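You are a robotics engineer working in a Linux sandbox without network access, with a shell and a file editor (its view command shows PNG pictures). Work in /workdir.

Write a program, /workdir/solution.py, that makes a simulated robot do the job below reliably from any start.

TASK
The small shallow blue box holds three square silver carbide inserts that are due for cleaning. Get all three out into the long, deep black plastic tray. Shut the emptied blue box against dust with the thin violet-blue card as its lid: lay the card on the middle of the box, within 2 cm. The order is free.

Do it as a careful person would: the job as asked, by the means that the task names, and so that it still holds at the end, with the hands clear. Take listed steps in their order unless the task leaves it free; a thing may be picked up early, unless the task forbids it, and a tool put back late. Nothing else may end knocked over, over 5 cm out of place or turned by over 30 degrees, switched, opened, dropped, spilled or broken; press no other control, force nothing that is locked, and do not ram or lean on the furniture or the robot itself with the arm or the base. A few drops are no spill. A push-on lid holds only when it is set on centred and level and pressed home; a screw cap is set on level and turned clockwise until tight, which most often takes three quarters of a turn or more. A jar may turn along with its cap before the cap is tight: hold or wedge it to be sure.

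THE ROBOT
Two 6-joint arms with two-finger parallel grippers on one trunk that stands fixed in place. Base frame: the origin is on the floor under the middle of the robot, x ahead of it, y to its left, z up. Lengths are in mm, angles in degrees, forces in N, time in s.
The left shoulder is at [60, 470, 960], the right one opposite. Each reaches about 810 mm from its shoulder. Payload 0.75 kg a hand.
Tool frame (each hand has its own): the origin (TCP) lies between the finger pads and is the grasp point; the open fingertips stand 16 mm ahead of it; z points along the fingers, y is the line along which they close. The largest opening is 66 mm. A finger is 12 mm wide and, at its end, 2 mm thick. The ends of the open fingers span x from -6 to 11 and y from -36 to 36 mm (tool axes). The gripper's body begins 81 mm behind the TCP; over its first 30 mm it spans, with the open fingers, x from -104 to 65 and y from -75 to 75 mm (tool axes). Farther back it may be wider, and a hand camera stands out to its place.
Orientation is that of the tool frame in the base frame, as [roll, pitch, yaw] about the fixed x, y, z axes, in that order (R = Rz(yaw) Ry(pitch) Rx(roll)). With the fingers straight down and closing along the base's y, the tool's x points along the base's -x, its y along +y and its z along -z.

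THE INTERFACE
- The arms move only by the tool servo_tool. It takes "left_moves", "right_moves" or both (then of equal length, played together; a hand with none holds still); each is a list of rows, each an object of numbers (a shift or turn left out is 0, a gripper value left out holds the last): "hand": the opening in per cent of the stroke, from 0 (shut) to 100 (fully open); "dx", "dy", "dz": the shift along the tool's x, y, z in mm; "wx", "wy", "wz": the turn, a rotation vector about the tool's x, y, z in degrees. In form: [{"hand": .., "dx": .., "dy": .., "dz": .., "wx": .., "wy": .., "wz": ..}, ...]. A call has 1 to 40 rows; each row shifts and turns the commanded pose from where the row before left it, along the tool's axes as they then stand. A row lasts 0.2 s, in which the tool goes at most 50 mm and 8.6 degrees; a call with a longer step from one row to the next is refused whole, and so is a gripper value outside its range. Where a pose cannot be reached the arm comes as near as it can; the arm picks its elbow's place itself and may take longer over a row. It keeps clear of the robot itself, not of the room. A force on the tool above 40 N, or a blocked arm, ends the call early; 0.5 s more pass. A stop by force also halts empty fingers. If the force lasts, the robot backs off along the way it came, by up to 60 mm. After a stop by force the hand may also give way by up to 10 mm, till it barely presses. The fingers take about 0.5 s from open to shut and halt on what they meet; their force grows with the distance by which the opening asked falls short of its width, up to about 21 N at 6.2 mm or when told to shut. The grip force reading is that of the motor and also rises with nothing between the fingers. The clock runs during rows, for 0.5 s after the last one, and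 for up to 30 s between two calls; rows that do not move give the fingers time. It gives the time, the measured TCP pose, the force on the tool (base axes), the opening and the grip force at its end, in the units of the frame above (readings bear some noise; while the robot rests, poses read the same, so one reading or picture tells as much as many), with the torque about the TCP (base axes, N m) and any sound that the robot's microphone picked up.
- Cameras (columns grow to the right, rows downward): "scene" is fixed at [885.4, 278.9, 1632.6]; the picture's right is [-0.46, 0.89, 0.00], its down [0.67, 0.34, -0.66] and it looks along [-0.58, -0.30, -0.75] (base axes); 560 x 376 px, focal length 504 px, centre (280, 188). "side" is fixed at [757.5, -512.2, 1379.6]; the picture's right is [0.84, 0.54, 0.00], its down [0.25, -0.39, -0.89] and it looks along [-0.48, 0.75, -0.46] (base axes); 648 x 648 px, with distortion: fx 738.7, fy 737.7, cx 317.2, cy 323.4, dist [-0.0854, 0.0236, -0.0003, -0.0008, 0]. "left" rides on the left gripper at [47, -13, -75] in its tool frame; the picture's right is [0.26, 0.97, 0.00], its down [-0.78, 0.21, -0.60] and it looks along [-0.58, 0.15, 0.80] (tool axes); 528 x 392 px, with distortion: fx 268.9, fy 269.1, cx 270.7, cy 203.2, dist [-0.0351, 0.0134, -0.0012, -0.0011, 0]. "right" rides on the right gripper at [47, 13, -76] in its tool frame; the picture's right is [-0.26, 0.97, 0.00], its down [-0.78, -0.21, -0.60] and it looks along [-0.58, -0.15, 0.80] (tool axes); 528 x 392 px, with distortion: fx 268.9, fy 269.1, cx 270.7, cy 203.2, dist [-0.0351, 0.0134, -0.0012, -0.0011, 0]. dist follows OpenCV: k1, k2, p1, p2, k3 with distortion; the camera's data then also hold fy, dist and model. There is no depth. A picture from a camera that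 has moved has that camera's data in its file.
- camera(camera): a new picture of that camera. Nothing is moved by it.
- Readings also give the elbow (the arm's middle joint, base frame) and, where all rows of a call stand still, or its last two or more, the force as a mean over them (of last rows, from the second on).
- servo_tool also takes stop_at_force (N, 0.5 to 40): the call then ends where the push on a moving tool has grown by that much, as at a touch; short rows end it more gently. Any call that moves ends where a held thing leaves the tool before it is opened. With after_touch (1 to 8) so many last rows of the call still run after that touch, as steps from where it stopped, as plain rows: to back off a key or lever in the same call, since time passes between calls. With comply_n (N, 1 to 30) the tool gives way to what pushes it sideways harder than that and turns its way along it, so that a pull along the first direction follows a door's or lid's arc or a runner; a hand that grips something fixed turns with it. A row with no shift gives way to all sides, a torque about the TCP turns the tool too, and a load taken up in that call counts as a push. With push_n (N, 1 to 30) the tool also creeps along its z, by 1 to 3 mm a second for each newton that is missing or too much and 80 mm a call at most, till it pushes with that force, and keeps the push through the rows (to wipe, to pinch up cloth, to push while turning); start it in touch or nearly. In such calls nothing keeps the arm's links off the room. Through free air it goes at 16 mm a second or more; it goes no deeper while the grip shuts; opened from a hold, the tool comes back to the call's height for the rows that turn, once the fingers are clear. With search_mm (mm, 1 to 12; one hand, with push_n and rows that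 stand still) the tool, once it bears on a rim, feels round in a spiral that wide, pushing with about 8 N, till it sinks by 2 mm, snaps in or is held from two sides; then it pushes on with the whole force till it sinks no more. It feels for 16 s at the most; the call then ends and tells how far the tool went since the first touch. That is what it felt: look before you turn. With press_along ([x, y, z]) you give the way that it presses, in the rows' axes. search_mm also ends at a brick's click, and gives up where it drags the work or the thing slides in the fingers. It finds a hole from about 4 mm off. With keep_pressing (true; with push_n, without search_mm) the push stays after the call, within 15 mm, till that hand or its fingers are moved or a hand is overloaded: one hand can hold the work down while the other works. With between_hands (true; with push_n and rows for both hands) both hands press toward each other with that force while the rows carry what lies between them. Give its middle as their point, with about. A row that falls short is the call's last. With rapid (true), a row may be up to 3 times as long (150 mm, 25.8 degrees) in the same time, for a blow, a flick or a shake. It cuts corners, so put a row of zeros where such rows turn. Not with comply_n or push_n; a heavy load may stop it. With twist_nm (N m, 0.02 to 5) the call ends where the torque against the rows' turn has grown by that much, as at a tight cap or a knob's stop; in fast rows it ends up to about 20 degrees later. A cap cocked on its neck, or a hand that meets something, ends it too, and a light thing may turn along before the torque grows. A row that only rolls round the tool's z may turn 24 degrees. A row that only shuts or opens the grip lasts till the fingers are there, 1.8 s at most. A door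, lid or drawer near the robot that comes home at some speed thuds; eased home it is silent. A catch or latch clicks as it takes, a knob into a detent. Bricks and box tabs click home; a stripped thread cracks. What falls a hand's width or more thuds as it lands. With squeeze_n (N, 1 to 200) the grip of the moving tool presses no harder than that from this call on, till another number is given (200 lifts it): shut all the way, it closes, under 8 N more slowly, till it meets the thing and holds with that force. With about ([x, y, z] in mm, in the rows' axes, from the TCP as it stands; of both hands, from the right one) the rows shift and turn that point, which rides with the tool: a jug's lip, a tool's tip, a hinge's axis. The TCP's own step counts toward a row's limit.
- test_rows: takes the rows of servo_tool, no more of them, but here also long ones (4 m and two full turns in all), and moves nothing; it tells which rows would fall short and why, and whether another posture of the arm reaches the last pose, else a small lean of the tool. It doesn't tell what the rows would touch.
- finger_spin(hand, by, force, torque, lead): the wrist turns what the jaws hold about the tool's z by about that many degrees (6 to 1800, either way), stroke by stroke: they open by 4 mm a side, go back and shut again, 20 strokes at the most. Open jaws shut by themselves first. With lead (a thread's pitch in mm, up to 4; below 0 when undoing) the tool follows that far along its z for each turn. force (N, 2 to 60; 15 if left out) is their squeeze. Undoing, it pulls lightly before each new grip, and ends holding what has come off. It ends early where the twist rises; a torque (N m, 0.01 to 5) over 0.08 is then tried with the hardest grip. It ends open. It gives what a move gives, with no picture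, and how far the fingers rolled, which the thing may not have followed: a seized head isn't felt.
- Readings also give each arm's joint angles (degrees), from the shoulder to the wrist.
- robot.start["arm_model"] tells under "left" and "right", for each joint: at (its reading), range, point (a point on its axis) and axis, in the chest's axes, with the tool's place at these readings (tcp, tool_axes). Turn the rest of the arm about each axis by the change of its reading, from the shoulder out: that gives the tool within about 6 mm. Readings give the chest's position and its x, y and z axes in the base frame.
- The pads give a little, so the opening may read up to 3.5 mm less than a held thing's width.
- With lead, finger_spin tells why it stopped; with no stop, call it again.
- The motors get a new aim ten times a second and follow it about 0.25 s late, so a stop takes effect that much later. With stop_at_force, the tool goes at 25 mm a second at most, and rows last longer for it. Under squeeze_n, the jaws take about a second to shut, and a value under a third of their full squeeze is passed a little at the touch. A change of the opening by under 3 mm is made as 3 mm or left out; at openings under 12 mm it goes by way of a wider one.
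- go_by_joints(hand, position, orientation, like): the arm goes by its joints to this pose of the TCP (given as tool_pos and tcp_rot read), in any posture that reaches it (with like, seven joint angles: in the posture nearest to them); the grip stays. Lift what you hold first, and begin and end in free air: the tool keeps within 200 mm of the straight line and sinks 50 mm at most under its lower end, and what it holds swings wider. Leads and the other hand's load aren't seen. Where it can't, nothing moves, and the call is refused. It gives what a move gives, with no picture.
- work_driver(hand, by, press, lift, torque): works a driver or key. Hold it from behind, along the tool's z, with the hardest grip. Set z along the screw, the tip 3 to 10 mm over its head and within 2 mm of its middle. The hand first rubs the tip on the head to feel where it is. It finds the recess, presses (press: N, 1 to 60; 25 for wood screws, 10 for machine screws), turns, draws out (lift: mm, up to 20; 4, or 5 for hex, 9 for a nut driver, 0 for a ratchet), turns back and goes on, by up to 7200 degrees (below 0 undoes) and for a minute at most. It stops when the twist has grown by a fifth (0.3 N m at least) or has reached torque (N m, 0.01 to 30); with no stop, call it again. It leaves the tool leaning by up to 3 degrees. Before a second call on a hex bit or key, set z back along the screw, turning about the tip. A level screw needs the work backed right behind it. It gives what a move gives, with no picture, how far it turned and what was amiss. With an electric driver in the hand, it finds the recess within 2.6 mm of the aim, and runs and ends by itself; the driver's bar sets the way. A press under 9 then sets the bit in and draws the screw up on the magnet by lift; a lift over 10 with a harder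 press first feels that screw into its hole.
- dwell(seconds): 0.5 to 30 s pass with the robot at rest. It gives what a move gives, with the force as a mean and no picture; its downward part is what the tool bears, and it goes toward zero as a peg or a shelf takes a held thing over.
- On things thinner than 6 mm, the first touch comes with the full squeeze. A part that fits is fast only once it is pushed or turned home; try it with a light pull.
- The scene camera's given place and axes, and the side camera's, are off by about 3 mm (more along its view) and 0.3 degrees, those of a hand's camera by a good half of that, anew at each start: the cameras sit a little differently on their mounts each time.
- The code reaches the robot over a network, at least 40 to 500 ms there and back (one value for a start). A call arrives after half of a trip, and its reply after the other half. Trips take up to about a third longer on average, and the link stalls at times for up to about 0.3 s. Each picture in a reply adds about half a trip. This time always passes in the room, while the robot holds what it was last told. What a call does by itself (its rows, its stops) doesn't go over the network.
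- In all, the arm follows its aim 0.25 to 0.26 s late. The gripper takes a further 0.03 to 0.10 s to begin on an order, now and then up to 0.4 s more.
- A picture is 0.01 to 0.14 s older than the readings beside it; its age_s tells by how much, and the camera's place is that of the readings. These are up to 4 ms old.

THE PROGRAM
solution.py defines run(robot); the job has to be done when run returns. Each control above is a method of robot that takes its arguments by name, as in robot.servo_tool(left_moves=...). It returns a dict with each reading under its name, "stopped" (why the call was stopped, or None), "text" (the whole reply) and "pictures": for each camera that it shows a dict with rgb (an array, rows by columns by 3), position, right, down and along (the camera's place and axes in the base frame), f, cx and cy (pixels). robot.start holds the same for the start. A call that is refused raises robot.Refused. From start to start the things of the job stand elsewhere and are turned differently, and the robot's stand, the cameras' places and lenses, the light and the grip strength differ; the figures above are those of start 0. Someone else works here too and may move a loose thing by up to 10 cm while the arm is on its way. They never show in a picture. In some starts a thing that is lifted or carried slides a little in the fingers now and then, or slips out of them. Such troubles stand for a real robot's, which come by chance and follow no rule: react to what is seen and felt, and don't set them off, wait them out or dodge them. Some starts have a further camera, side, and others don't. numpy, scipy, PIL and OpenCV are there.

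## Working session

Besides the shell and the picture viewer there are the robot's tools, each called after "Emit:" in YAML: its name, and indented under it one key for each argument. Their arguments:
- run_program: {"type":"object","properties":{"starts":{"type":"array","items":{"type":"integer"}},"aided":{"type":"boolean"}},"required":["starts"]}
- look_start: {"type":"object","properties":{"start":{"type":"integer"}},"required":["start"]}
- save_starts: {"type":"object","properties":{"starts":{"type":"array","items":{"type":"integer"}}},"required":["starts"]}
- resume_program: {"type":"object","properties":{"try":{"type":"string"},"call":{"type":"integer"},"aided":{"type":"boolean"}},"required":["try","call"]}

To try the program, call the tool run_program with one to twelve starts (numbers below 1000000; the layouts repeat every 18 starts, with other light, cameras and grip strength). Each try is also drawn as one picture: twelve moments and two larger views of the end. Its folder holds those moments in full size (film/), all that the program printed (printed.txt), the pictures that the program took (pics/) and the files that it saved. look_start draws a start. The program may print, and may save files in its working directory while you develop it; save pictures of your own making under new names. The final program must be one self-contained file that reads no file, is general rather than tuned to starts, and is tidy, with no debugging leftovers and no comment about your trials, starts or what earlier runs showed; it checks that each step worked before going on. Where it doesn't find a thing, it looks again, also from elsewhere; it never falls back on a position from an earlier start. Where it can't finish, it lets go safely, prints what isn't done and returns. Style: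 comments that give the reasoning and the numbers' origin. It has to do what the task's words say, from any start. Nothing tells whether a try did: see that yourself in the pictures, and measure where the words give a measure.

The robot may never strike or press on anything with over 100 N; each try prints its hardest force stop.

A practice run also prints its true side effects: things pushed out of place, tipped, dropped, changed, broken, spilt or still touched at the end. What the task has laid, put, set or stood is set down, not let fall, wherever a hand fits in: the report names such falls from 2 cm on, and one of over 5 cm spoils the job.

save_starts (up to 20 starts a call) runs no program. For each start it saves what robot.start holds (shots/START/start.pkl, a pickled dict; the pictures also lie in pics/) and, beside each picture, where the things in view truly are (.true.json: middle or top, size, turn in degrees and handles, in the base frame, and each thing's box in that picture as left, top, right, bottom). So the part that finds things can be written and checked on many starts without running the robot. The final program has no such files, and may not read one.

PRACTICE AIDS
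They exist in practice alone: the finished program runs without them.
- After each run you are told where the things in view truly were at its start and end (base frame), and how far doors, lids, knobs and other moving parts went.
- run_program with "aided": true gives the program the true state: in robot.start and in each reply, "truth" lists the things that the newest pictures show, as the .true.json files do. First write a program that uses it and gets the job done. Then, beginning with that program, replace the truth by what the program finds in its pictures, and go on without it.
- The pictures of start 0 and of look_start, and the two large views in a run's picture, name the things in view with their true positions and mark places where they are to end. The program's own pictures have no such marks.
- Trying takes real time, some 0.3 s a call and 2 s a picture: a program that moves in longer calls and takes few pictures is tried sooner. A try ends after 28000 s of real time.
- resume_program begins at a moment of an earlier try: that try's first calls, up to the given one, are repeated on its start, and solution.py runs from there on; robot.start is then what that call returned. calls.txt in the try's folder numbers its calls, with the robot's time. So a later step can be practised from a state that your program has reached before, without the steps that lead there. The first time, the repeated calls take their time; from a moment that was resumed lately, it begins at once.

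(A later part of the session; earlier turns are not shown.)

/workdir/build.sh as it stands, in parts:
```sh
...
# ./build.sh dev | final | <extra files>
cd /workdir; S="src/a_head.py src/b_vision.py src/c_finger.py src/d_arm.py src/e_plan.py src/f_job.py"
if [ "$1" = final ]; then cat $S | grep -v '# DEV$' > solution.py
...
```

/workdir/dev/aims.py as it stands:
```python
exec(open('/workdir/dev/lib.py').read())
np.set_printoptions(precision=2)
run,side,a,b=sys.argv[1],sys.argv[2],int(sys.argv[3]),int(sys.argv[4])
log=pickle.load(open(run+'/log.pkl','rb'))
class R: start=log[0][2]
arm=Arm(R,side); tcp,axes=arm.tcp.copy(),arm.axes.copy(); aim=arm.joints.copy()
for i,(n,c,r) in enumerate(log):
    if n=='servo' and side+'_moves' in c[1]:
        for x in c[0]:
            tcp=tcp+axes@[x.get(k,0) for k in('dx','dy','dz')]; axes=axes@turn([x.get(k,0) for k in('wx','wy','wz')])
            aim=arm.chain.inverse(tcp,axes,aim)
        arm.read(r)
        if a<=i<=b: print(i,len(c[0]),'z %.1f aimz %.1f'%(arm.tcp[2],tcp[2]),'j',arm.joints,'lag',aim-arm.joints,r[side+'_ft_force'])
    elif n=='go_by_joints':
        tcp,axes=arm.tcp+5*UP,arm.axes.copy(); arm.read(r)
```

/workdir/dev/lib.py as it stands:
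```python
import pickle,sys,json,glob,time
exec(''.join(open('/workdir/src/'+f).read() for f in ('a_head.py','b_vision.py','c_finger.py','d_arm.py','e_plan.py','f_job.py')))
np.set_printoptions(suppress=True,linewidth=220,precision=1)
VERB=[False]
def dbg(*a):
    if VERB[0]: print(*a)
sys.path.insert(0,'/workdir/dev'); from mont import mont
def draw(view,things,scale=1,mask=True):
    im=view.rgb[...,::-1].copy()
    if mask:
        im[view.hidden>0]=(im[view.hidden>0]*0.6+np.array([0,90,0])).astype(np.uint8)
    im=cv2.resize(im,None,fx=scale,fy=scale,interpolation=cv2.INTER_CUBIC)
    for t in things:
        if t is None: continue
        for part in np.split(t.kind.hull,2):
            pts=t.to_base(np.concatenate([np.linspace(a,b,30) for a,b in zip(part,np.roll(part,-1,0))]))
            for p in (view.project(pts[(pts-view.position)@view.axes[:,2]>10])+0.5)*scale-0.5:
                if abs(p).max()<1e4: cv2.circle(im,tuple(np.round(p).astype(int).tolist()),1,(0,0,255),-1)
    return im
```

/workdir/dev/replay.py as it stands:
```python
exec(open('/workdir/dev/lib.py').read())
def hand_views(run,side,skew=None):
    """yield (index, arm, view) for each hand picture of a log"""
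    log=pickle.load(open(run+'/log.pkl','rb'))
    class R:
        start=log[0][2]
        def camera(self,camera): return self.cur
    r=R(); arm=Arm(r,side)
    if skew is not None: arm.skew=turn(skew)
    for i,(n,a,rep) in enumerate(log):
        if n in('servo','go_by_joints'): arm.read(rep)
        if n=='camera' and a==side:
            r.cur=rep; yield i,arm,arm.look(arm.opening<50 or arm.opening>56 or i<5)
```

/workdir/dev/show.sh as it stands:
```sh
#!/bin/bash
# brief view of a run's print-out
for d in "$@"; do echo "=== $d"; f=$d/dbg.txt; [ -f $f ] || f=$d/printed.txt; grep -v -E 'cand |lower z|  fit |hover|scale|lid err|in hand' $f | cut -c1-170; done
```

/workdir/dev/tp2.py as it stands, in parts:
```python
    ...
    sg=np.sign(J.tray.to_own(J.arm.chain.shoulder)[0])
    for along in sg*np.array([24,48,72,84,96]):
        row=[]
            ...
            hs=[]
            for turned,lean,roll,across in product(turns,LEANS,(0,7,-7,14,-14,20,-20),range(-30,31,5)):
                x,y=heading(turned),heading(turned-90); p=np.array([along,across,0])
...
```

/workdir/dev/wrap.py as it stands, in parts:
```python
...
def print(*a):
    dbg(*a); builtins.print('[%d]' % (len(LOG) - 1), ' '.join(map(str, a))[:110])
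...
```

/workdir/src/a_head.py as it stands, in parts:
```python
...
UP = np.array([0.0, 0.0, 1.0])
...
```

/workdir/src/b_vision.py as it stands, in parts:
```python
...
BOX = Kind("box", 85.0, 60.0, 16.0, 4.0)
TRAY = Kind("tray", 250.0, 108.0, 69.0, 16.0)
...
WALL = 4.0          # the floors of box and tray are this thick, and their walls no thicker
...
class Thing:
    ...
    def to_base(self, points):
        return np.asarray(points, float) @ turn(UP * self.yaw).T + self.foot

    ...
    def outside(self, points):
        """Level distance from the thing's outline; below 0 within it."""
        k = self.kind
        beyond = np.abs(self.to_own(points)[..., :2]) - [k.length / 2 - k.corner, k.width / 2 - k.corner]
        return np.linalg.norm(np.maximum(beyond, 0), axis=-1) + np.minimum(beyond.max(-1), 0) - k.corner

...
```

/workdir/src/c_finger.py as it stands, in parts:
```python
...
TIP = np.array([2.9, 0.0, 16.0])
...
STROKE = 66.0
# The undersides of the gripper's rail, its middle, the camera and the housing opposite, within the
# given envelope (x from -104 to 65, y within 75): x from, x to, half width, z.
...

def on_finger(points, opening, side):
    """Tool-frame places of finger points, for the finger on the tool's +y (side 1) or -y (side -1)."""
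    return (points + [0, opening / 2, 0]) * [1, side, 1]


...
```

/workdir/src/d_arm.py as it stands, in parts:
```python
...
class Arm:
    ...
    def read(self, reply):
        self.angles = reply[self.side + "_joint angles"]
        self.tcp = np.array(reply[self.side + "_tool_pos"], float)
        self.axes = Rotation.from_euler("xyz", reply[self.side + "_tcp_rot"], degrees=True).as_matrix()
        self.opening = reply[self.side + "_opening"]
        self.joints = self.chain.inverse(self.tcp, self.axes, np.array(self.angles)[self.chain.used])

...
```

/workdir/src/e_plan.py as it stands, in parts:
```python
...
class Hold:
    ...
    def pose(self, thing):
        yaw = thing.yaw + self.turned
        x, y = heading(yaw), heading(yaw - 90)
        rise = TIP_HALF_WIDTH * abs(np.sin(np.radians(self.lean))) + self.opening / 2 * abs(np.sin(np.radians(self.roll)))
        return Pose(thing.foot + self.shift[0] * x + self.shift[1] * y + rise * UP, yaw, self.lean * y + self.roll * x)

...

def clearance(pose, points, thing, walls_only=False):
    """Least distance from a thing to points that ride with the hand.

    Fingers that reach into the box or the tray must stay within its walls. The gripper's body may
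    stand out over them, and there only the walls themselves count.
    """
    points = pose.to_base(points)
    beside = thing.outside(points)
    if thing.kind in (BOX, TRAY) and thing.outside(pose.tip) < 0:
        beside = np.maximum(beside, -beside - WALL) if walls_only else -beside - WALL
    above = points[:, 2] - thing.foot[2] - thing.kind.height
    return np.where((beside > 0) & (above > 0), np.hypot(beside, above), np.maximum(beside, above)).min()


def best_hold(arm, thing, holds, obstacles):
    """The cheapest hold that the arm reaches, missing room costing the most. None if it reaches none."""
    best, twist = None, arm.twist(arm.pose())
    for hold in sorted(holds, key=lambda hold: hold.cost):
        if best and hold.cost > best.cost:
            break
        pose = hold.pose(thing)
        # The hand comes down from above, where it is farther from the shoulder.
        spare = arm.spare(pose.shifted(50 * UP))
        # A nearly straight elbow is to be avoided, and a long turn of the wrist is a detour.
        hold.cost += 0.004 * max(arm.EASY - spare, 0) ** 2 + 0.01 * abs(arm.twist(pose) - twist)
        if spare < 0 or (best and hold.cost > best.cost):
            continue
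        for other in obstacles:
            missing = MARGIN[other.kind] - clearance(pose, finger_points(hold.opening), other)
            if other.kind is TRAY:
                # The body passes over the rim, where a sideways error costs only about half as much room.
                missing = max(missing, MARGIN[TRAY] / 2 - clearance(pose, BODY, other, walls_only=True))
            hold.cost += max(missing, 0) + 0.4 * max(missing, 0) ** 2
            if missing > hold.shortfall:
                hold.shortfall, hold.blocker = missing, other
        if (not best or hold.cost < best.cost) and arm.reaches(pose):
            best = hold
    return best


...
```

```bash
cd /workdir && python3 dev/aims.py runs/011_start16 right 20 77 | cut -c1-150; python3 - <<'E'
import pickle
log=pickle.load(open('/workdir/runs/011_start16/log.pkl','rb'))
import re,collections
c=collections.Counter()
for i,(n,a,r) in enumerate(log):
    if n=='servo':
        for l in r['text'].split('\n'):
            if not re.match(r'(left|right)_|chest|t:',l): c[re.sub(r'[-\d.]+','N',l)[:200]]+=1; 
            if 'short' in l or 'reach' in l: print(i,l[:300])
print(c)
E
```

```text
20 3 z 901.2 aimz 895.2 j [ 45.83  40.61  59.75   9.46  69.3  -44.92] lag [-0.09  1.1  -0.93 -0.14  0.51  0.2 ] [-2.6, -3.1, 4.4]
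21 3 z 900.4 aimz 893.2 j [ 45.78  40.72  59.7    9.69  69.44 -44.96] lag [-0.04  1.19 -0.89 -0.36  0.37  0.24] [-14.9, -15.0, 0.6]
22 3 z 900.3 aimz 891.2 j [ 45.81  40.82  59.53   9.6   69.58 -44.9 ] lag [-0.06  1.3  -0.72 -0.28  0.23  0.18] [-7.5, -8.4, 5.6]
24 4 z 900.2 aimz 891.2 j [ 45.8   41.07  59.12   9.67  69.68 -44.9 ] lag [-0.06  1.05 -0.31 -0.34  0.14  0.18] [-15.4, -14.8, 1.6]
25 6 z 922.3 aimz 944.5 j [ 45.97  40.46  55.92   9.4   73.65 -43.85] lag [-0.23 -1.95 -0.5  -0.37  0.22  0.04] [-1.5, -2.6, -7.7]
26 7 z 988.1 aimz 984.9 j [ 45.88  40.63  42.99   8.79  86.3  -41.57] lag [-0.13  0.16  0.3  -0.13 -0.42 -0.1 ] [-17.2, -17.1, -6.5]
27 10 z 981.6 aimz 979.1 j [ 35.09  44.74  39.16   6.87  72.48 -53.42] lag [ 0.02  0.46 -0.29 -0.47 -0.6  -0.21] [-18.7, -13.3, -3.4]
28 3 z 983.0 aimz 982.7 j [ 35.03  44.97  38.68   6.8   71.97 -53.71] lag [ 0.    0.26 -0.35 -0.4  -0.3  -0.13] [-3.1, -1.7, 2.2]
30 3 z 981.0 aimz 1003.5 j [ 35.03  44.89  38.92   6.38  72.74 -52.67] lag [ 0.29 -2.16  0.23 -0.48 -0.26  0.06] [30.7, 20.7, 6.2]
31 5 z 945.3 aimz 938.2 j [ 35.11  45.    45.44   6.72  66.58 -53.48] lag [ 0.24  0.38  0.53 -0.41 -0.56  0.21] [5.2, 3.5, 7.2]
32 5 z 912.9 aimz 906.7 j [ 35.2   45.65  50.38   6.92  61.2  -53.84] lag [ 0.16  0.33  0.46 -0.62 -0.51 -0.01] [4.1, 3.0, 6.5]
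33 3 z 903.1 aimz 897.6 j [ 35.24  46.47  50.53   6.8   60.96 -53.69] lag [ 0.12  0.34  0.31 -0.5  -0.27 -0.15] [-4.0, -2.5, 4.3]
34 3 z 903.0 aimz 895.6 j [ 35.19  46.5   50.52   6.95  60.9  -53.87] lag [ 0.16  0.49  0.32 -0.65 -0.21  0.03] [-2.6, -2.6, 5.8]
35 3 z 903.0 aimz 893.6 j [ 35.23  46.68  50.17   6.84  61.13 -53.79] lag [ 0.13  0.5   0.67 -0.53 -0.44 -0.05] [-20.1, -14.6, 2.0]
36 3 z 902.8 aimz 891.6 j [ 35.22  46.62  50.31   6.85  61.05 -53.81] lag [ 0.14  0.73  0.54 -0.54 -0.36 -0.03] [5.5, 2.5, 10.3]
37 3 z 902.7 aimz 889.6 j [ 35.21  46.67  50.27   6.87  60.9  -53.81] lag [ 0.15  0.86  0.57 -0.57 -0.21 -0.03] [9.0, 5.2, 12.6]
38 4 z 904.1 aimz 889.6 j [ 35.19  46.58  50.3    6.76  60.46 -53.81] lag [ 0.16  0.95  0.55 -0.46  0.23 -0.04] [4.6, 3.1, 0.6]
39 5 z 920.3 aimz 947.6 j [ 35.23  46.18  47.89   6.81  63.5  -53.6 ] lag [ 0.13 -2.13 -0.62 -0.62  0.1   0.29] [-2.7, -2.1, -9.3]
40 7 z 984.1 aimz 1011.2 j [ 35.22  44.6   39.11   6.7   71.97 -52.56] lag [ 0.14 -2.47  0.05 -0.67 -0.27  0.07] [-0.2, 0.3, -8.0]
41 29 z 1026.3 aimz 1042.9 j [ 40.06  27.27  61.06  -1.96  67.41 130.22] lag [ 0.19 -1.65 -0.08 -0.42  0.29 -0.06] [18.7, 15.9, 4.0]
43 7 z 993.3 aimz 990.9 j [ 51.88  32.18  57.53  -1.75  72.93 141.82] lag [ 0.11 -0.09  0.58  0.17 -0.39 -0.01] [-11.2, -14.4, -5.2]
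45 29 z 985.9 aimz 983.9 j [ 48.1   41.91  41.27   6.19  83.71 -39.11] lag [-0.14 -0.08  0.55  0.13 -0.57 -0.31] [-16.7, -17.4, -6.5]
46 6 z 928.9 aimz 929.0 j [ 47.99  41.65  52.7    6.88  72.55 -40.77] lag [-0.13 -0.28  0.47 -0.2  -0.2  -0.1 ] [7.1, 7.9, 4.7]
48 4 z 910.6 aimz 907.6 j [ 47.87  41.69  56.16   6.91  68.83 -41.38] lag [-0.05  0.33 -0.1  -0.23  0.15  0.03] [5.7, 5.4, 5.5]
49 3 z 908.9 aimz 905.8 j [ 48.02  41.84  56.19   6.84  68.71 -41.34] lag [ 0.06  0.4  -0.2  -0.15  0.07 -0.01] [-4.3, -5.4, 3.6]
50 3 z 908.3 aimz 905.5 j [ 48.06  41.89  56.2    6.76  68.73 -41.28] lag [-0.21  0.5  -0.42 -0.07  0.26 -0.07] [-6.0, -7.5, 2.1]
51 3 z 907.3 aimz 905.4 j [ 47.85  42.02  56.15   6.8   68.81 -41.41] lag [-0.08  0.5  -0.6  -0.11  0.37  0.06] [-17.3, -18.5, -3.2]
53 3 z 907.4 aimz 902.0 j [ 47.74  42.31  55.59   6.97  69.22 -41.55] lag [ 0.03  0.54 -0.04 -0.29 -0.03  0.2 ] [-0.7, 0.7, 4.6]
54 3 z 903.5 aimz 900.0 j [ 47.76  42.63  55.7    6.86  69.08 -41.56] lag [ 0.02  0.41 -0.15 -0.17  0.11  0.21] [0.0, -0.8, 3.5]
55 3 z 903.1 aimz 898.0 j [ 47.76  42.68  55.68   6.86  69.05 -41.57] lag [ 0.02  0.55 -0.13 -0.17  0.14  0.22] [0.2, -1.8, 3.6]
56 3 z 900.9 aimz 896.0 j [ 47.73  42.87  55.74   6.89  68.95 -41.64] lag [ 0.04  0.56 -0.19 -0.2   0.24  0.28] [-11.5, -13.3, 0.0]
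57 3 z 900.8 aimz 894.0 j [ 47.74  42.96  55.58   6.81  69.09 -41.59] lag [ 0.03  0.67 -0.03 -0.12  0.1   0.24] [-7.7, -10.4, 2.7]
58 3 z 900.6 aimz 892.0 j [ 47.66  42.97  55.63   7.09  69.   -41.58] lag [ 0.12  0.85 -0.08 -0.4   0.18  0.23] [-12.7, -12.0, 2.9]
60 4 z 900.3 aimz 892.0 j [ 47.71  43.12  55.39   7.16  69.29 -41.55] lag [ 0.07  0.71  0.16 -0.48 -0.1   0.2 ] [-5.5, -7.0, 5.6]
61 6 z 924.2 aimz 948.2 j [ 47.77  42.6   51.68   6.72  73.79 -40.98] lag [ 0.   -2.23 -0.18 -0.2  -0.03 -0.14] [-1.9, -1.4, -8.4]
62 6 z 986.1 aimz 984.0 j [ 47.88  43.35  38.43   6.34  86.37 -39.52] lag [-0.1   0.44 -0.43 -0.13  0.07 -0.05] [-9.5, -10.6, -3.1]
63 10 z 979.0 aimz 982.2 j [ 34.1   48.25  37.9   21.29  61.46 -58.57] lag [ 0.03  0.27 -0.91 -0.49 -0.27  0.23] [-25.5, -16.4, -4.4]
65 3 z 980.7 aimz 1007.6 j [ 34.73  47.79  38.24  20.67  61.79 -58.13] lag [ 0.22 -2.53  0.29 -0.49 -0.04  0.42] [31.4, 21.3, 6.1]
66 5 z 942.6 aimz 937.0 j [ 34.75  48.36  44.12  21.55  56.45 -60.25] lag [ 0.22  0.3   0.35 -0.2  -0.3   0.13] [5.1, 3.1, 6.0]
67 5 z 911.6 aimz 907.0 j [ 34.86  49.42  48.    23.01  52.14 -62.45] lag [ 0.14  0.07  0.67 -0.25 -0.7   0.01] [2.7, 0.9, 5.8]
68 3 z 910.8 aimz 896.5 j [ 34.77  49.43  48.32  23.76  51.72 -62.6 ] lag [ 0.23  0.96  0.35 -0.99 -0.28  0.16] [-0.7, -2.0, 10.8]
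69 3 z 910.7 aimz 894.6 j [ 34.77  49.36  48.5   23.85  51.54 -62.59] lag [ 0.23  1.2   0.17 -1.09 -0.09  0.15] [-2.0, -1.2, 10.3]
70 3 z 910.5 aimz 892.6 j [ 34.74  49.45  48.32  23.84  51.78 -62.35] lag [ 0.26  1.28  0.35 -1.08 -0.33 -0.09] [-14.9, -11.5, 6.3]
71 3 z 910.5 aimz 890.6 j [ 34.76  49.42  48.38  23.78  51.7  -62.23] lag [ 0.24  1.48  0.29 -1.02 -0.26 -0.21] [-1.4, -2.9, 12.4]
72 3 z 910.5 aimz 888.6 j [ 34.74  49.43  48.41  23.91  51.64 -62.31] lag [ 0.27  1.65  0.26 -1.15 -0.19 -0.13] [3.1, -1.1, 15.2]
73 3 z 910.5 aimz 886.6 j [ 34.71  49.46  48.41  24.04  51.49 -62.12] lag [ 0.29  1.79  0.26 -1.27 -0.05 -0.32] [-9.5, -9.3, 11.2]
74 4 z 910.9 aimz 886.6 j [ 34.71  49.38  48.54  24.22  51.31 -62.13] lag [ 0.29  1.86  0.13 -1.46  0.14 -0.31] [-3.4, -3.3, -0.1]
75 6 z 932.9 aimz 962.0 j [ 34.67  45.46  53.04  26.3   47.74 -63.51] lag [ 0.33  0.91 -7.65 -3.43  6.54  3.19] [-0.1, 0.6, -8.4]
76 6 z 975.3 aimz 1003.6 j [ 34.5   40.74  54.42  26.83  49.3  -62.35] lag [  0.5    2.37 -10.19  -4.14   7.42   4.38] [-1.3, -0.8, -8.8]
77 3 z 981.5 aimz 986.8 j [ 34.45  40.63  53.5   26.15  49.86 -61.52] lag [ 0.39  3.92 -9.27 -3.47  6.87  3.55] [-13.7, -8.8, -4.2]
74 right hand out of reach, approached as far as the arm can: row 1 (row 1: the arm can't take that pose from this posture; short by 0.0 mm and 3.0 degrees)
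188 right hand out of reach, approached as far as the arm can: row 1 (row 1: the arm can't take that pose from this posture; short by 0.0 mm and 4.0 degrees)
Counter({"right joints allow a turn about the tool's z of: [N, N]": 199, "left joints allow a turn about the tool's z of: [N, N]": 28, "right hand out of reach, approached as far as the arm can: row N (row N: the arm can't take that pose from this posture; short by N mm and N degrees)": 2, 'stopped in row N (right hand): the held thing left the tool; the commanded pose is now the measured one': 1})
```

```bash
cd /workdir && cat > dev/texts.py <<'E'
import pickle,glob,re,sys,collections,numpy as np
c=collections.Counter()
for d in sorted(glob.glob('runs/0*/log.pkl')):
    if int(d[5:8])<int(sys.argv[1]): continue
    log=pickle.load(open(d,'rb'))
    for i,(n,a,r) in enumerate(log):
        if n in('servo','go_by_joints'):
            for l in r['text'].split('\n'):
                if not re.match(r'(left|right)_|chest|t:|.*joints allow',l):
                    c[re.sub(r'[-\d.]+','N',l)[:220]]+=1
                    if 'reach' in l:
                        s='left' if 'left_moves' in a[1] else 'right'
                        print(d[5:-8],i,len(a[0]),a[0][0].get('hand'),l[l.index(':'):][:150],r[s+'_joint angles'],r[s+'_tool_pos'])
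for k,v in c.items(): print(v,k)
print(log[0][2]['arm_model']['right']['range'])
E
python3 dev/texts.py 7; dev/show.sh runs/011_start16 | head -70
```

```text
011_start11 234 4 92.42424242424242 : row 1 (row 1: the arm can't take that pose from this posture; short by 0.0 mm and 3.0 degrees) [51.7, 27.1, 0.0, 84.0, -10.5, 80.0, 145.5] [356.1, 153.0, 899.0]
011_start16 74 4 33.333333333333336 : row 1 (row 1: the arm can't take that pose from this posture; short by 0.0 mm and 3.0 degrees) [34.7, 49.4, 0.0, 48.5, 24.2, 51.4, -62.0] [572.6, -37.3, 910.9]
011_start16 188 4 33.333333333333336 : row 1 (row 1: the arm can't take that pose from this posture; short by 0.0 mm and 4.0 degrees) [34.1, 44.9, 0.0, 55.4, 16.8, 45.3, -61.0] [586.0, -64.2, 918.1]
12 stopped in row N (left hand): the held thing left the tool; the commanded pose is now the measured one
4 stopped in row N (right hand): the held thing left the tool; the commanded pose is now the measured one
10 stops so far: N, the hardest at N N
3 stopped in row N (left hand): the force on the tool passed its limit at N N (the readings are from after the stop); the commanded pose is now the measured one
1 left hand out of reach, approached as far as the arm can: row N (row N: the arm can't take that pose from this posture; short by N mm and N degrees)
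2 right hand out of reach, approached as far as the arm can: row N (row N: the arm can't take that pose from this posture; short by N mm and N degrees)
[[-175.0, 175.0], [-104.0, 70.0], [0.0, 0.0], [2.0, 178.0], [-175.0, 175.0], [-105.0, 126.0], [-175.0, 175.0]]
=== runs/011_start16
[4] survey tray at (561.6, -18.0, 880.0), turned -88.5 0.67
[4] survey box at (442.0, -24.0, 880.0), turned -91.5 0.79
[4] survey card at (554.4, 174.6, 880.0), turned -91.5 0.77
[8]     tray tray at (558.5, -19.8, 883.5), turned -92.1 0.95 wrong 0.00
[8]     in tray [] 0
[10] take insert at (437.7, -43.9, 882.2), turned -2.0 hold(op 23 turn 270 lean -15 roll 0 shift [-2.1  0. ] cost 2.5 short 0.0 None)
[23]   down: off [-2.8  2.3 -0.4] tilt [-0.2  0.1  0. ]
[24]   grip 14.2
[26] drop hold(op 22 turn 0 lean -20 roll 14 shift [ 65.  -16.2] cost 6.3 short 0.1 tray) [572.3 -85.3 887.9]
[29]     tray tray at (556.5, -21.8, 878.4), turned -93.1 0.96 wrong 0.00
[29]     in tray [] 0
[42]     tray tray at (563.7, -18.3, 878.4), turned -92.3 0.94 wrong 0.05
[42]     in tray [insert at (570.7, -90.4, 882.4), turned 84.1] 1
[44] take insert at (438.7, -18.0, 882.1), turned -2.8 hold(op 23 turn 270 lean -15 roll 3 shift [-0.1  0. ] cost 4.4 short 0.0 None)
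[59]   down: off [ 0.9 -0.8  0.3] tilt [-0.4  0.3  0. ]
[60]   grip 14.1
[62] drop hold(op 22 turn 0 lean -35 roll 14 shift [ 15.  -21.2] cost 14.3 short 2.4 tray) [584.3 -34.1 883.9]
[64]     tray tray at (556.2, -16.3, 878.8), turned -92.2 0.73 wrong 0.00
[64]     in tray [] 1
[83]     tray tray at (562.7, -19.2, 878.8), turned -92.3 0.87 wrong 0.06
[83]     in tray [insert at (568.6, -90.2, 882.8), turned 84.5, insert at (579.4, -29.1, 882.8), turned 84.3] 2
[86] take insert at (447.9, -2.7, 883.2), turned -2.4 hold(op 23 turn 270 lean -25 roll 3 shift [-3.6  0. ] cost 4.6 short 0.0 None)
[120]   down: off [-0.  -0.4 -1.2] tilt [ 1.6 -1.5  0. ]
[121]   grip 0.1
[121] Trying again: the insert isn't in the fingers
[127] take insert at (456.4, -3.6, 883.2), turned -2.9 hold(op 23 turn 180 lean -30 roll -3 shift [-4.3  0. ] cost 5.1 short 0.0 None)
[146]   down: off [ 0.2  1.4 -1.6] tilt [ 1.4 -0.7  0. ]
[147]   grip 13.9
[148]    STOPPED 148 stopped in row 3 (right hand): the held thing left the tool; the commanded pose is now the measured one
[149] Trying again: a move didn't finish: stopped in row 3 (right hand): the held thing left the tool; the commanded pose is now the measured one
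[155] take insert at (454.5, 1.8, 882.9), turned -3.5 hold(op 20 turn 180 lean -30 roll -3 shift [-4.3  0. ] cost 6.1 short 0.0 None)
[174]   down: off [ 1.9 -0.5 -0.4] tilt [-0.3  0.7  0. ]
[175]   grip 13.9
[177] drop hold(op 22 turn 0 lean -30 roll 20 shift [ 40.  -28.7] cost 15.2 short 2.9 tray) [589.8 -60.3 885. ]
[179]     tray tray at (558.9, -19.0, 879.5), turned -92.3 0.76 wrong 0.16
[181]     relocated tray at (562.7, -19.2, 878.8), turned -89.3 0.66
[181]     in tray [insert at (576.4, -28.1, 882.8), turned 84.9] 2
[209]     tray tray at (564.1, -14.0, 879.5), turned -93.4 0.90 wrong 0.11
[209]     in tray [insert at (591.1, -64.7, 883.5), turned 80.4, insert at (580.1, -27.5, 883.5), turned 84.1, insert at (568.8, -88.1, 883.5), turned 83.2] 3
[221]     tray tray at (564.1, -13.8, 878.7), turned -93.5 0.89 wrong 0.10
[221]     in tray [insert at (591.7, -64.2, 882.7), turned 81.1, insert at (580.6, -26.9, 882.7), turned 83.9, insert at (569.1, -87.8, 882.7), turned 83.5] 3
[233]     tray tray at (559.9, -21.9, 882.7), turned -96.6 0.93 wrong 0.07
[233]     in tray [insert at (587.1, -74.4, 886.7), turned 76.6, insert at (562.8, -96.4, 886.7), turned 80.0, insert at (578.2, -36.4, 886.7), turned 80.3] 3
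[235] card plan (hold(op 64 turn 0 lean 30 roll 0 shift [3. 0.] cost 3.0 short 0.0 None), hold(op 61 turn 0 lean 30 roll 0 shift [3. 0.] cost 4.4 short 0.6 tray))
[235] take card at (553.6, 174.5, 879.7), turned -95.9 hold(op 64 turn 0 lean 30 roll 0 shift [3. 0.] cost 3.0 short 0.0 None)
[245]   down: off [-1.2 -0.5 -2.5] tilt [-0.4  0.8  0. ]
[246]   grip 53.4
[247] route [array([465.6, 165.8, 913.8]), array([442.6, -23.1, 913.8])] hold(op 61 turn 0 lean 30 roll 0 shift [3. 0.] cost 4.1 short 0.6 tray)
[252]     box below box at (440.9, -14.1, 882.8), turned -94.7 0.12
[271]     at box card at (441.3, -15.1, 896.2), turned -93.5 0.87/0.75 [0.2 4.7 0. ]
[271] lid card at (441.3, -15.1, 896.2), turned -93.5 box at (440.9, -18.1, 882.8), turned -93.2 -0.01
[277] The inserts lie in the tray and the card lies on the box.
```

```bash
cd /workdir && python3 dev/aims.py runs/011_start11 left 222 245 | cut -c1-150; python3 dev/aims.py runs/011_start16 right 182 195 | cut -c1-150; awk -F'[][]' '$2>=176 && $2<=300' runs/011_start11/dbg.txt | grep -v -E 'cand|scale|  fit '| cut -c1-200
```

```text
222 5 z 921.8 aimz 953.1 j [ 53.37  39.34  56.96  -2.14  85.37 147.6 ] lag [-0.15 -3.16 -0.4   0.13  0.1  -0.06] [0.6, -1.2, -8.3]
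223 6 z 922.8 aimz 946.1 j [ 50.69  27.37  77.43  -2.21  75.45 140.98] lag [-0.11 -2.89  0.19  0.21 -0.21 -0.17] [13.3, -18.9, 0.3]
224 6 z 925.8 aimz 944.2 j [ 47.51  18.02  91.73  -2.07  70.15 137.95] lag [ 0.02 -2.45  0.02  0.07 -0.18  0.05] [12.1, -15.6, -0.4]
226 4 z 907.1 aimz 911.7 j [ 51.19  26.45  83.33  -9.88  81.   144.55] lag [ 0.32 -0.4  -0.34 -0.23  0.    0.34] [-6.5, 11.2, 0.5]
228 3 z 900.4 aimz 901.6 j [ 51.45  26.73  84.19  -9.9   79.66 145.1 ] lag [ 0.18 -0.1  -0.08 -0.31  0.03  0.03] [2.6, -2.4, 5.0]
229 3 z 898.9 aimz 892.8 j [ 51.56  27.02  84.11 -10.3   79.79 145.1 ] lag [ 0.07  0.8  -0.    0.09 -0.1   0.02] [-8.1, 10.4, 9.4]
230 3 z 898.8 aimz 890.8 j [ 51.56  27.05  84.08 -10.28  79.81 145.19] lag [ 0.07  1.03  0.04  0.07 -0.12 -0.07] [-6.0, 5.6, 13.9]
231 3 z 898.7 aimz 888.8 j [ 51.64  27.07  84.08 -10.45  79.8  145.5 ] lag [-0.02  1.27  0.03  0.24 -0.11 -0.38] [0.9, -2.8, 19.7]
232 3 z 898.7 aimz 886.8 j [ 51.65  27.09  84.06 -10.44  79.81 145.5 ] lag [-0.02  1.52  0.06  0.24 -0.12 -0.38] [-7.5, 8.4, 16.3]
233 3 z 898.8 aimz 884.8 j [ 51.64  27.06  84.07 -10.45  79.81 145.5 ] lag [-0.02  1.8   0.04  0.24 -0.12 -0.37] [-9.0, 10.9, 18.1]
234 4 z 899.0 aimz 884.8 j [ 51.69  27.06  84.06 -10.49  79.92 145.54] lag [-0.06  1.81  0.05  0.29 -0.23 -0.42] [3.6, -3.7, 0.8]
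235 5 z 918.8 aimz 939.6 j [ 51.69  23.21  86.04 -10.65  78.89 146.22] lag [-0.06  0.05 -4.28  0.44  4.24 -1.16] [5.4, -6.3, -6.2]
236 7 z 981.9 aimz 1002.3 j [ 51.74  17.73  82.01 -10.8   86.91 144.79] lag [-0.11  1.01 -5.5   0.39  4.38 -1.36] [3.3, -4.9, -5.5]
237 4 z 981.9 aimz 1001.6 j [ 49.85  16.96  82.28  -2.39  79.35 139.8 ] lag [-0.34  1.12 -5.49  0.6   4.5  -0.9 ] [5.7, -7.5, -3.4]
238 3 z 982.7 aimz 996.5 j [ 49.52  16.91  82.18  -1.98  79.95 139.28] lag [-0.15  1.81 -5.39  0.37  4.86 -0.39] [0.0, -1.0, -3.8]
239 3 z 983.0 aimz 992.5 j [ 49.74  16.96  82.05  -1.98  80.21 140.3 ] lag [ 0.03  2.27 -5.26  0.37  4.6  -0.41] [-3.2, 2.9, -3.5]
240 3 z 983.1 aimz 992.5 j [ 49.74  16.94  82.05  -1.97  80.2  139.8 ] lag [-0.34  2.29 -5.26  0.37  4.61 -0.9 ] [-1.1, 1.2, -0.3]
241 3 z 983.3 aimz 992.5 j [ 49.62  16.96  81.98  -1.97  80.25 139.67] lag [-0.3   2.27 -5.19  0.36  4.56 -0.78] [-1.6, 0.6, -0.9]
243 8 z 988.4 aimz 989.2 j [ 59.77  28.54  65.68  -4.3   63.67 150.51] lag [-0.25  2.75 -5.21  1.11  4.12 -1.07] [-2.8, 6.5, 1.0]
245 8 z 978.8 aimz 994.6 j [ 40.3    4.04 103.25  15.77  57.97 123.26] lag [-0.12  0.7  -4.23 -0.61  4.68  1.05] [11.3, -12.1, -0.9]
182 5 z 937.4 aimz 943.5 j [ 34.15  43.56  53.54  14.88  49.7  -60.22] lag [ 0.15 -0.03 -0.83  0.27  0.19  0.24] [5.3, 3.4, 6.3]
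183 3 z 940.4 aimz 951.1 j [ 34.17  43.69  52.92  15.05  49.76 -60.14] lag [ 0.18 -0.1  -1.36  0.19  0.13  0.27] [-3.4, -2.9, 2.0]
184 4 z 917.1 aimz 916.5 j [ 34.14  44.71  55.66  16.46  45.95 -61.52] lag [ 0.24  0.11  0.06 -0.05 -0.6  -0.01] [5.3, 2.7, 10.3]
185 3 z 917.2 aimz 901.7 j [ 34.1   44.92  55.41  16.61  45.61 -60.97] lag [ 0.29  1.18  0.31 -0.19 -0.26 -0.55] [-20.4, -15.2, 13.3]
186 3 z 917.2 aimz 899.7 j [ 34.11  44.93  55.38  16.6   45.62 -60.95] lag [ 0.28  1.34  0.34 -0.18 -0.27 -0.57] [-1.8, -1.9, 19.3]
187 3 z 917.5 aimz 897.7 j [ 34.13  44.89  55.51  16.77  45.3  -61.08] lag [ 0.26  1.55  0.22 -0.35  0.05 -0.44] [3.2, 0.5, 21.7]
188 4 z 918.1 aimz 897.7 j [ 34.13  44.87  55.48  16.81  45.21 -61.06] lag [ 0.26  1.57  0.24 -0.39  0.14 -0.46] [7.6, 4.8, 4.0]
189 6 z 932.2 aimz 972.8 j [ 34.08  40.93  61.2   18.67  40.78 -62.76] lag [ 0.31  0.6  -8.98 -2.78  8.03  3.04] [-0.2, 0.5, -8.9]
190 3 z 932.3 aimz 942.8 j [ 34.05  41.4   60.17  17.75  41.43 -61.64] lag [ 0.26  2.64 -7.94 -2.43  7.64  2.55] [-21.5, -13.6, -2.5]
191 3 z 920.0 aimz 931.3 j [ 34.09  42.58  59.96  17.73  41.56 -61.46] lag [ 0.26  2.45 -7.74 -2.41  7.52  2.37] [-20.6, -14.0, -1.1]
192 5 z 921.2 aimz 931.3 j [ 34.25  42.58  59.72  17.77  41.88 -61.28] lag [ 0.1   2.46 -7.5  -2.45  7.2   2.18] [-21.3, -14.5, -1.7]
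193 5 z 920.0 aimz 931.3 j [ 34.    42.65  59.88  18.05  41.55 -61.41] lag [ 0.02  2.38 -7.65 -2.73  7.53  2.32] [-21.5, -12.9, -1.1]
194 7 z 964.6 aimz 1005.3 j [ 33.89  37.6   60.88  16.58  43.97 -58.7 ] lag [  0.13   1.57 -10.63  -2.1    8.84   2.28] [-1.2, 0.0, -9.3]
195 4 z 967.7 aimz 978.8 j [ 33.94  37.97  59.8   16.41  44.26 -58.45] lag [ 0.3   3.51 -9.54 -1.93  8.54  2.04] [-21.0, -13.4, -4.5]
[176]   grip 53.5
[177] route [array([369.4,  61.9, 910.4]), array([383.9, -26.5, 910.4])] hold(op 61 turn 0 lean 15 roll 0 shift [1.5 0. ] cost 2.2 short 0.0 None)
[179]    STOPPED 179 stopped in row 6 (left hand): the held thing left the tool; the commanded pose is now the measured one
[180] Trying again: a move didn't finish: stopped in row 6 (left hand): the held thing left the tool; the commanded pose is now the measured one
[187]     at box card at (386.0, 23.8, 893.7), turned -85.6 0.71/0.88 [ 8.7 -0.3  0. ]
[189]     at box card at (385.5, 29.1, 894.1), turned -85.6 0.63/0.89 [14.4  2.7  0. ]
[189] lid card at (385.5, 29.1, 894.1), turned -85.6 box at (383.9, -25.0, 879.4), turned -91.4 0.3
[189] card plan (hold(op 64 turn 0 lean 5 roll 0 shift [0.5 0. ] cost 0.3 short 0.0 None), hold(op 61 turn 0 lean 5 roll 0 shift [0.5 0. ] cost 0.2 short 0.0 None))
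[189] take card at (385.5, 29.1, 894.1), turned -85.6 hold(op 64 turn 0 lean 5 roll 0 shift [0.5 0. ] cost 0.3 short 0.0 None)
[192]     at box card at (385.5, 28.1, 895.1), turned -86.1 0.55/0.73 [13.6  0.8  0. ]
[192]   hover 30 err [-0.4  0.7 26.9]
[194]     at box card at (385.1, 30.4, 895.2), turned -85.8 0.57/0.97 [15.1  0.2  0. ]
[194]   hover 7 err [ 0.1 -1.5  5.8]
[195]       lower z-floor 1.9 [385.1  28.8] lag 0.20 0.15
[196]     at box card at (384.8, 30.7, 894.8), turned -85.8 0.53/1.00 [15. -0.  0.]
[196]   down: off [ 1.5 -0.1 -2.4] tilt [0.2 0.1 0. ]
[197]   grip 53.5
[198] route [array([370.5,  90.7, 910.4]), array([356.5, 151.3, 910.4])] hold(op 61 turn 0 lean 5 roll 0 shift [0.5 0. ] cost 0.2 short 0.0 None)
[199]    STOPPED 199 stopped in row 4 (left hand): the held thing left the tool; the commanded pose is now the measured one
[200] Trying again: a move didn't finish: stopped in row 4 (left hand): the held thing left the tool; the commanded pose is now the measured one
[205]     at box card at (382.0, 45.0, 890.7), turned -86.0 0.60/0.96 [12.3  1.7  0. ]
[205] lid card at (382.0, 45.0, 890.7), turned -86.0 box at (383.9, -37.0, 879.4), turned -92.9 0.39
[205] card plan (hold(op 64 turn 0 lean 0 roll 0 shift [0. 0.] cost 0.2 short 0.0 None), hold(op 61 turn 0 lean 0 roll 0 shift [0. 0.] cost 0.1 short 0.0 None))
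[205] take card at (382.0, 45.0, 890.7), turned -86.0 hold(op 64 turn 0 lean 0 roll 0 shift [0. 0.] cost 0.2 short 0.0 None)
[208]     at box card at (383.1, 39.4, 892.8), turned -88.0 0.66/0.70 [7.1 1.7 0. ]
[208]   hover 30 err [-0.3  5.1 25.9]
[210]     at box card at (382.9, 38.9, 893.1), turned -88.1 0.51/0.61 [6.9 1.7 0. ]
[210]   hover 30 err [ 0.7 -0.2 28.9]
[212]     at box card at (382.0, 45.6, 892.4), turned -86.3 0.48/1.00 [12.2 -0.   0. ]
[212]   hover 7 err [ 1.1 -7.   7. ]
[218]     at box card at (381.8, 45.5, 891.5), turned -86.4 0.64/1.00 [12.   0.2  0. ]
[218]   hover 7 err [-0.   0.6  4.5]
[219]       lower z-floor -0.9 [381.   47.2] lag 0.20 -0.10
[220]     at box card at (381.7, 45.3, 891.8), turned -86.4 0.66/1.00 [12.   0.3  0. ]
[220]   down: off [-2.   0.5  1.2] tilt [ 0.8  0.4 -0. ]
[221]   grip 53.5
[222] route [array([368.9,  99.7, 910.4]), array([356.5, 151.8, 910.4])] hold(op 61 turn 0 lean 0 roll 0 shift [0. 0.] cost 0.1 short 0.0 None)
[225]     in hand card at (356.7, 150.7, 910.5), turned -91.0 1.0 vs card at (356.9, 153.0, 909.8), turned -90.2 [13.1  0.   0. ]
[226]   lid err [ 0.9  0.7 13.3] [13.1  0.2 -0. ]
[227]     in hand card at (357.4, 152.6, 891.6), turned -90.0 1.0 vs card at (357.6, 154.7, 890.9), turned -89.3 [13.2  0.4  0. ]
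[228]   lid err [-0.6 -0.6  6.7] [13.2  0.3 -0. ]
[229]       lower z-floor 5.2 [356.4 154. ] lag 1.08 0.80
[230]       lower z-floor 5.1 [356.4 153.9] lag 1.06 1.03
[231]       lower z-floor 5.0 [356.4 153.8] lag 1.32 1.27
[232]       lower z-floor 5.0 [356.4 153.7] lag 1.59 1.52
[233]       lower z-floor 5.1 [356.4 153.8] lag 1.85 1.80
[244] card plan (hold(op 64 turn 0 lean 20 roll 0 shift [2. 0.] cost 1.3 short 0.0 None), hold(op 61 turn 0 lean 20 roll 0 shift [2. 0.] cost 1.3 short 0.0 None))
[244] take card at (356.2, 152.2, 877.9), turned -89.4 hold(op 64 turn 0 lean 20 roll 0 shift [2. 0.] cost 1.3 short 0.0 None)
[255]   hover 30 err [ 1.4  2.6 24. ]
[261]   hover 7 err [1.  0.5 0.5]
[262]       lower z-floor 0.4 [353.  151.6] lag 0.27 0.26
[263]       lower z-floor 0.5 [353.2 152.1] lag 0.54 0.53
[264]       lower z-floor 0.5 [353.4 152.4] lag 0.81 0.86
[265]       lower z-floor 0.5 [353.5 152.4] lag 1.08 1.11
[266]   down: off [-2.3 -1.2 -0.6] tilt [-1.1 -1.6  0. ]
[267]   grip 60.2
[267] Trying again: the card isn't in the fingers
[282] card plan (hold(op 64 turn 0 lean 20 roll 0 shift [2. 0.] cost 1.3 short 0.0 None), hold(op 61 turn 0 lean 20 roll 0 shift [2. 0.] cost 1.3 short 0.0 None))
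[282] take card at (356.1, 152.0, 877.8), turned -89.5 hold(op 64 turn 0 lean 20 roll 0 shift [2. 0.] cost 1.3 short 0.0 None)
[293]   hover 30 err [ 1.1  3.5 23.5]
[299]   hover 30 err [-1.8  1.9 21.7]
```

```bash
cd /workdir && python3 - <<'E'
p='src/e_plan.py'; s=open(p).read()
a=s.index('def clearance'); b=s.index('def best_hold')
s=s[:a]+'''def clearance(pose, points, thing, walls_only=False):
    """Least distance from a thing to points that ride with the hand; below 0, how deep they are in it.

    Fingers that reach into the box or the tray must stay within its walls. The gripper's body may
    stand out over them, and there only the walls themselves count.
    """
    points = pose.to_base(points)
    beside = thing.outside(points)
    if thing.kind in (BOX, TRAY) and thing.outside(pose.tip) < 0:
        beside = np.maximum(beside, -beside - WALL) if walls_only else -beside - WALL
        if walls_only:
            # A wall could slip between the points, which are 6 mm apart: one so near it has to be above it.
            beside[beside < 3] = -np.inf
    above = points[:, 2] - thing.foot[2] - thing.kind.height
    return np.where((beside > 0) & (above > 0), np.hypot(beside, above), np.maximum(beside, above)).min()


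'''+s[b:]
open(p,'w').write(s)
p='src/c_finger.py'; s=open(p).read()
a=s.index('# The undersides of'); b=s.index('def on_finger')
s=s[:a]+'''# The gripper's rail, its middle, the camera and the housing opposite, within the given envelope
# (x from -104 to 65, y within 75): x from, x to, half width, z of the underside.
BODY_PARTS = ((-25, 25, 75, -78), (-30, 30, 50, -78), (40, 65, 25, -70), (-104, -30, 22, -81))
# Points round these parts, at their undersides and 15 and 30 mm farther back.
BODY = np.vstack([np.linspace(a, b, 2 + int(np.abs(np.subtract(a, b)).max() / 6)) + (z - back) * UP - TIP
                  for (low, high, half, z), back in product(BODY_PARTS, (0, 15, 30))
                  for a, b in pairwise([(low, half, 0), (high, half, 0), (high, -half, 0), (low, -half, 0), (low, half, 0)])])


'''+s[b:]
open(p,'w').write(s)
E
sed -i 's/range(-30,31,5)/range(-30,31,10)/; s/np.array(\[24,48,72,84,96\])/np.array([20,40,60,80,95])/' dev/tp2.py; timeout 560 python3 dev/tp2.py
```

```text
16 tray at (560.0, -20.0, 880.0), turned 90.0 right 605.8433832749587
-20.0 0/20/-20 a-10 c65.0 s10.8 sp15 | 90/-35/-7 a-20 c47.7 s8.7 sp13 | 135/-25/-14 a20 c181.7 s19.6 sp16 | 22.5/25/-20 a0 c90.7 s13.1 sp13 | 112.5/-20/-20 a10 c62.6 s10.4 sp14
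-40.0 0/25/-14 a-10 c20.0 s4.9 sp21 | 90/-15/-20 a0 c14.0 s2.9 sp17 | 315/30/-20 a-30 c98.1 s13.9 sp25 | 22.5/30/-14 a10 c53.2 s9.5 sp15 | 112.5/-20/-20 a10 c51.0 s9.3 sp25
-60.0 0/15/-20 a-20 c7.7 s1.0 sp20 | 90/-25/-7 a-10 c10.4 s2.5 sp21 | 135/-25/0 a-10 c57.1 s10.2 sp23 | 22.5/10/-20 a-10 c31.9 s6.7 sp16 | 67.5/-15/-20 a-20 c25.7 s5.6 sp17
-80.0 0/10/-20 a-20 c30.5 s6.7 sp21 | 90/-25/0 a-10 c19.7 s4.8 sp17 | 135/-20/14 a-20 c47.8 s8.9 sp16 | 157.5/-20/14 a-20 c46.2 s8.9 sp26 | 67.5/-25/-14 a-20 c57.9 s10.3 sp28
-95.0 0/0/-20 a-10 c90.8 s13.3 sp16 | 90/-35/7 a-20 c67.2 s11.2 sp30 | 135/-20/20 a-20 c117.6 s15.4 sp27 | 157.5/-10/20 a-20 c55.5 s9.6 sp14 | 112.5/-25/20 a-20 c70.0 s11.1 sp14
0 tray at (560.0, 30.0, 880.0), turned 90.0 left 605.8313755350332
20.0 0/-25/-20 a-10 c39.8 s7.8 sp29 | 90/-25/14 a-10 c16.8 s3.8 sp17 | 225/25/-7 a0 c105.2 s14.6 sp15 | 157.5/20/20 a0 c61.0 s10.3 sp15 | 247.5/25/-14 a-10 c47.1 s8.7 sp21
40.0 180/20/14 a-10 c8.5 s1.5 sp16 | 90/-25/7 a-10 c11.8 s2.5 sp14 | 225/25/0 a-20 c27.9 s6.4 sp15 | 157.5/15/20 a-10 c19.7 s4.4 sp14 | 247.5/20/-14 a-10 c16.1 s3.1 sp15
60.0 180/15/20 a-20 c6.8 s1.0 sp26 | 270/25/-7 a-20 c6.7 s0.0 sp24 | 225/20/0 a-10 c47.5 s9.2 sp16 | 202.5/20/14 a-30 c13.8 s3.4 sp17 | 247.5/25/0 a-30 c18.0 s4.0 sp17
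80.0 180/5/20 a-20 c12.0 s2.6 sp16 | 270/30/0 a-30 c15.7 s3.7 sp27 | 45/-20/-14 a-20 c46.6 s8.9 sp22 | 22.5/-15/-14 a-20 c26.6 s5.8 sp16 | 292.5/30/-7 a-30 c29.7 s6.1 sp15
95.0 0/0/-20 a-10 c48.6 s8.9 sp18 | 90/-25/-7 a-10 c62.7 s10.7 sp16 | 45/-15/-20 a-20 c80.5 s12.2 sp15 | 22.5/-10/-20 a-20 c54.3 s9.6 sp20 | 67.5/-25/-20 a-20 c68.7 s11.1 sp20
3 tray at (518.0, -24.0, 880.0), turned 269.0 right 605.8023580907561
20.0 0/-20/14 a20 c6.6 s0.0 sp22 | 270/-15/-14 a0 c4.9 s0.0 sp24 | 225/5/-20 a10 c12.4 s2.7 sp16 | 337.5/-25/7 a20 c11.2 s2.9 sp28 | 247.5/0/-20 a0 c10.4 s1.9 sp16
40.0 0/-10/20 a20 c6.7 s0.0 sp27 | 270/-15/-14 a0 c3.5 s0.0 sp38 | 225/10/-20 a10 c7.7 s1.5 sp27 | 202.5/10/-14 a10 c5.7 s0.6 sp18 | 247.5/-10/-14 a10 c5.7 s0.2 sp18
60.0 0/-20/7 a10 c4.4 s0.4 sp35 | 270/-15/-7 a0 c2.6 s0.0 sp33 | 225/-10/-14 a20 c5.9 s0.1 sp16 | 337.5/-10/14 a20 c7.3 s0.3 sp16 | 247.5/-15/-14 a20 c4.0 s0.3 sp32
80.0 0/-5/20 a20 c5.3 s0.0 sp41 | 270/-20/7 a10 c5.8 s0.4 sp18 | 315/-15/14 a20 c23.8 s5.8 sp31 | 337.5/-10/14 a20 c8.4 s2.1 sp29 | 292.5/-20/14 a20 c15.2 s3.8 sp25
95.0 0/5/20 a20 c6.5 s0.0 sp27 | 270/-25/14 a10 c15.6 s3.8 sp25 | 315/-10/20 a20 c47.1 s8.9 sp24 | 337.5/0/20 a20 c12.5 s2.2 sp15 | 292.5/-15/20 a10 c47.6 s8.8 sp18
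```

```bash
cd /workdir && cat dev/ti.py | head -30; grep -n -E "INJECT|stray|no room" runs/010_start11/printed.txt | head; awk -F'[][]' '$2>=60' runs/010_start11/printed.txt | grep -E 'cand.*(879|880|881|878)\.' | head -20 | cut -c1-150
```

```text
exec(open('/workdir/dev/replay.py').read())
import re
# replays insert finding in the box on every logged view where the box was fitted
for run in sys.argv[1:]:
    fits={}
    for l in open(run+'/printed.txt'):
        m=re.match(r'\[(\d+)\]\s+fit box at \(([^)]*)\), turned (\S+) \S+ \[(.*)\]',l)
        if m: fits[int(m[1])]=(Thing(BOX,eval(m[2]),float(m[3])),[float(x) for x in m[4].split()])
    for side in ('left','right'):
        log=pickle.load(open(run+'/log.pkl','rb'))
        class R:
            start=log[0][2]
            def camera(self,camera): return self.cur
        r=R(); arm=Arm(r,side)
        for i,(n,a,rep) in enumerate(log):
            if n in('servo','go_by_joints'): arm.read(rep)
            if n=='camera' and a==side and i in fits:
                r.cur=rep; arm.skew=turn(fits[i][1]); v=arm.look(); b=fits[i][0]
                f=find_inserts(v,b,b.foot+WALL*UP,45)
                print(run,i,' | '.join('%5.1f %5.1f %3.0f s%.2f'%(*b.to_own(t.foot)[:2],wrap(t.yaw-b.yaw,90),t.score) for t in sorted(f,key=lambda t:t.foot[1])))
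141:Trying again: no room for the fingers at the insert
166:Trying again: no room for the fingers at the insert
191:Trying again: no room for the fingers at the insert
216:Trying again: no room for the fingers at the insert
241:Trying again: no room for the fingers at the insert
266:Trying again: no room for the fingers at the insert
291:Trying again: no room for the fingers at the insert
316:Trying again: no room for the fingers at the insert
341:Trying again: no room for the fingers at the insert
366:Trying again: no room for the fingers at the insert
[106]       cand insert at (425.2, 0.2, 879.5), turned 20.0 16 -> [424.7  -0.1 879.5] 27 0.91
[108]       cand insert at (422.5, 2.9, 879.5), turned 20.0 18 -> [421.5   3.  879.5] 26 0.85
[118]       cand insert at (425.7, 0.7, 879.5), turned 10.0 15 -> [424.4   0.  879.5] 26 0.8
[120]       cand insert at (422.9, 3.0, 879.5), turned 20.0 17 -> [422.    2.8 879.5] 27 0.85
[130]       cand insert at (425.6, 0.8, 879.7), turned 20.0 17 -> [424.8   0.8 879.7] 26 0.85
[132]       cand insert at (422.6, 3.8, 879.7), turned 20.0 18 -> [422.    3.5 879.7] 26 0.85
[142]       cand insert at (425.1, 0.9, 879.7), turned 20.0 17 -> [424.5   0.6 879.7] 26 0.85
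[144]       cand insert at (423.0, 3.6, 879.7), turned 20.0 18 -> [422.    3.6 879.7] 27 0.8
[155]       cand insert at (425.3, 1.2, 879.7), turned 20.0 16 -> [424.3   0.9 879.7] 26 0.82
[157]       cand insert at (422.8, 3.9, 879.7), turned 20.0 18 -> [422.1   3.8 879.7] 26 0.85
[167]       cand insert at (425.2, 1.2, 879.8), turned 20.0 16 -> [424.5   1.3 879.8] 27 0.82
[169]       cand insert at (423.0, 4.3, 879.8), turned 20.0 18 -> [421.9   4.  879.8] 27 0.8
[179]       cand insert at (425.3, 1.4, 879.4), turned 20.0 16 -> [424.6   1.4 879.4] 26 0.85
[181]       cand insert at (423.1, 3.6, 879.4), turned 20.0 17 -> [421.9   3.9 879.4] 27 0.8
[192]       cand insert at (425.8, 0.5, 879.8), turned 20.0 16 -> [424.8   0.9 879.8] 26 0.85
[194]       cand insert at (422.6, 3.9, 879.8), turned 20.0 18 -> [421.8   3.8 879.8] 26 0.8
[204]       cand insert at (425.0, 1.2, 879.8), turned 20.0 16 -> [424.1   1.2 879.8] 27 0.85
[206]       cand insert at (422.6, 4.2, 879.8), turned 20.0 18 -> [421.9   3.9 879.8] 27 0.85
[216]       cand insert at (424.9, 1.1, 879.6), turned 20.0 17 -> [424.6   0.9 879.6] 27 0.85
[218]       cand insert at (422.3, 3.9, 879.6), turned 20.0 17 -> [421.7   3.5 879.6] 26 0.8
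```

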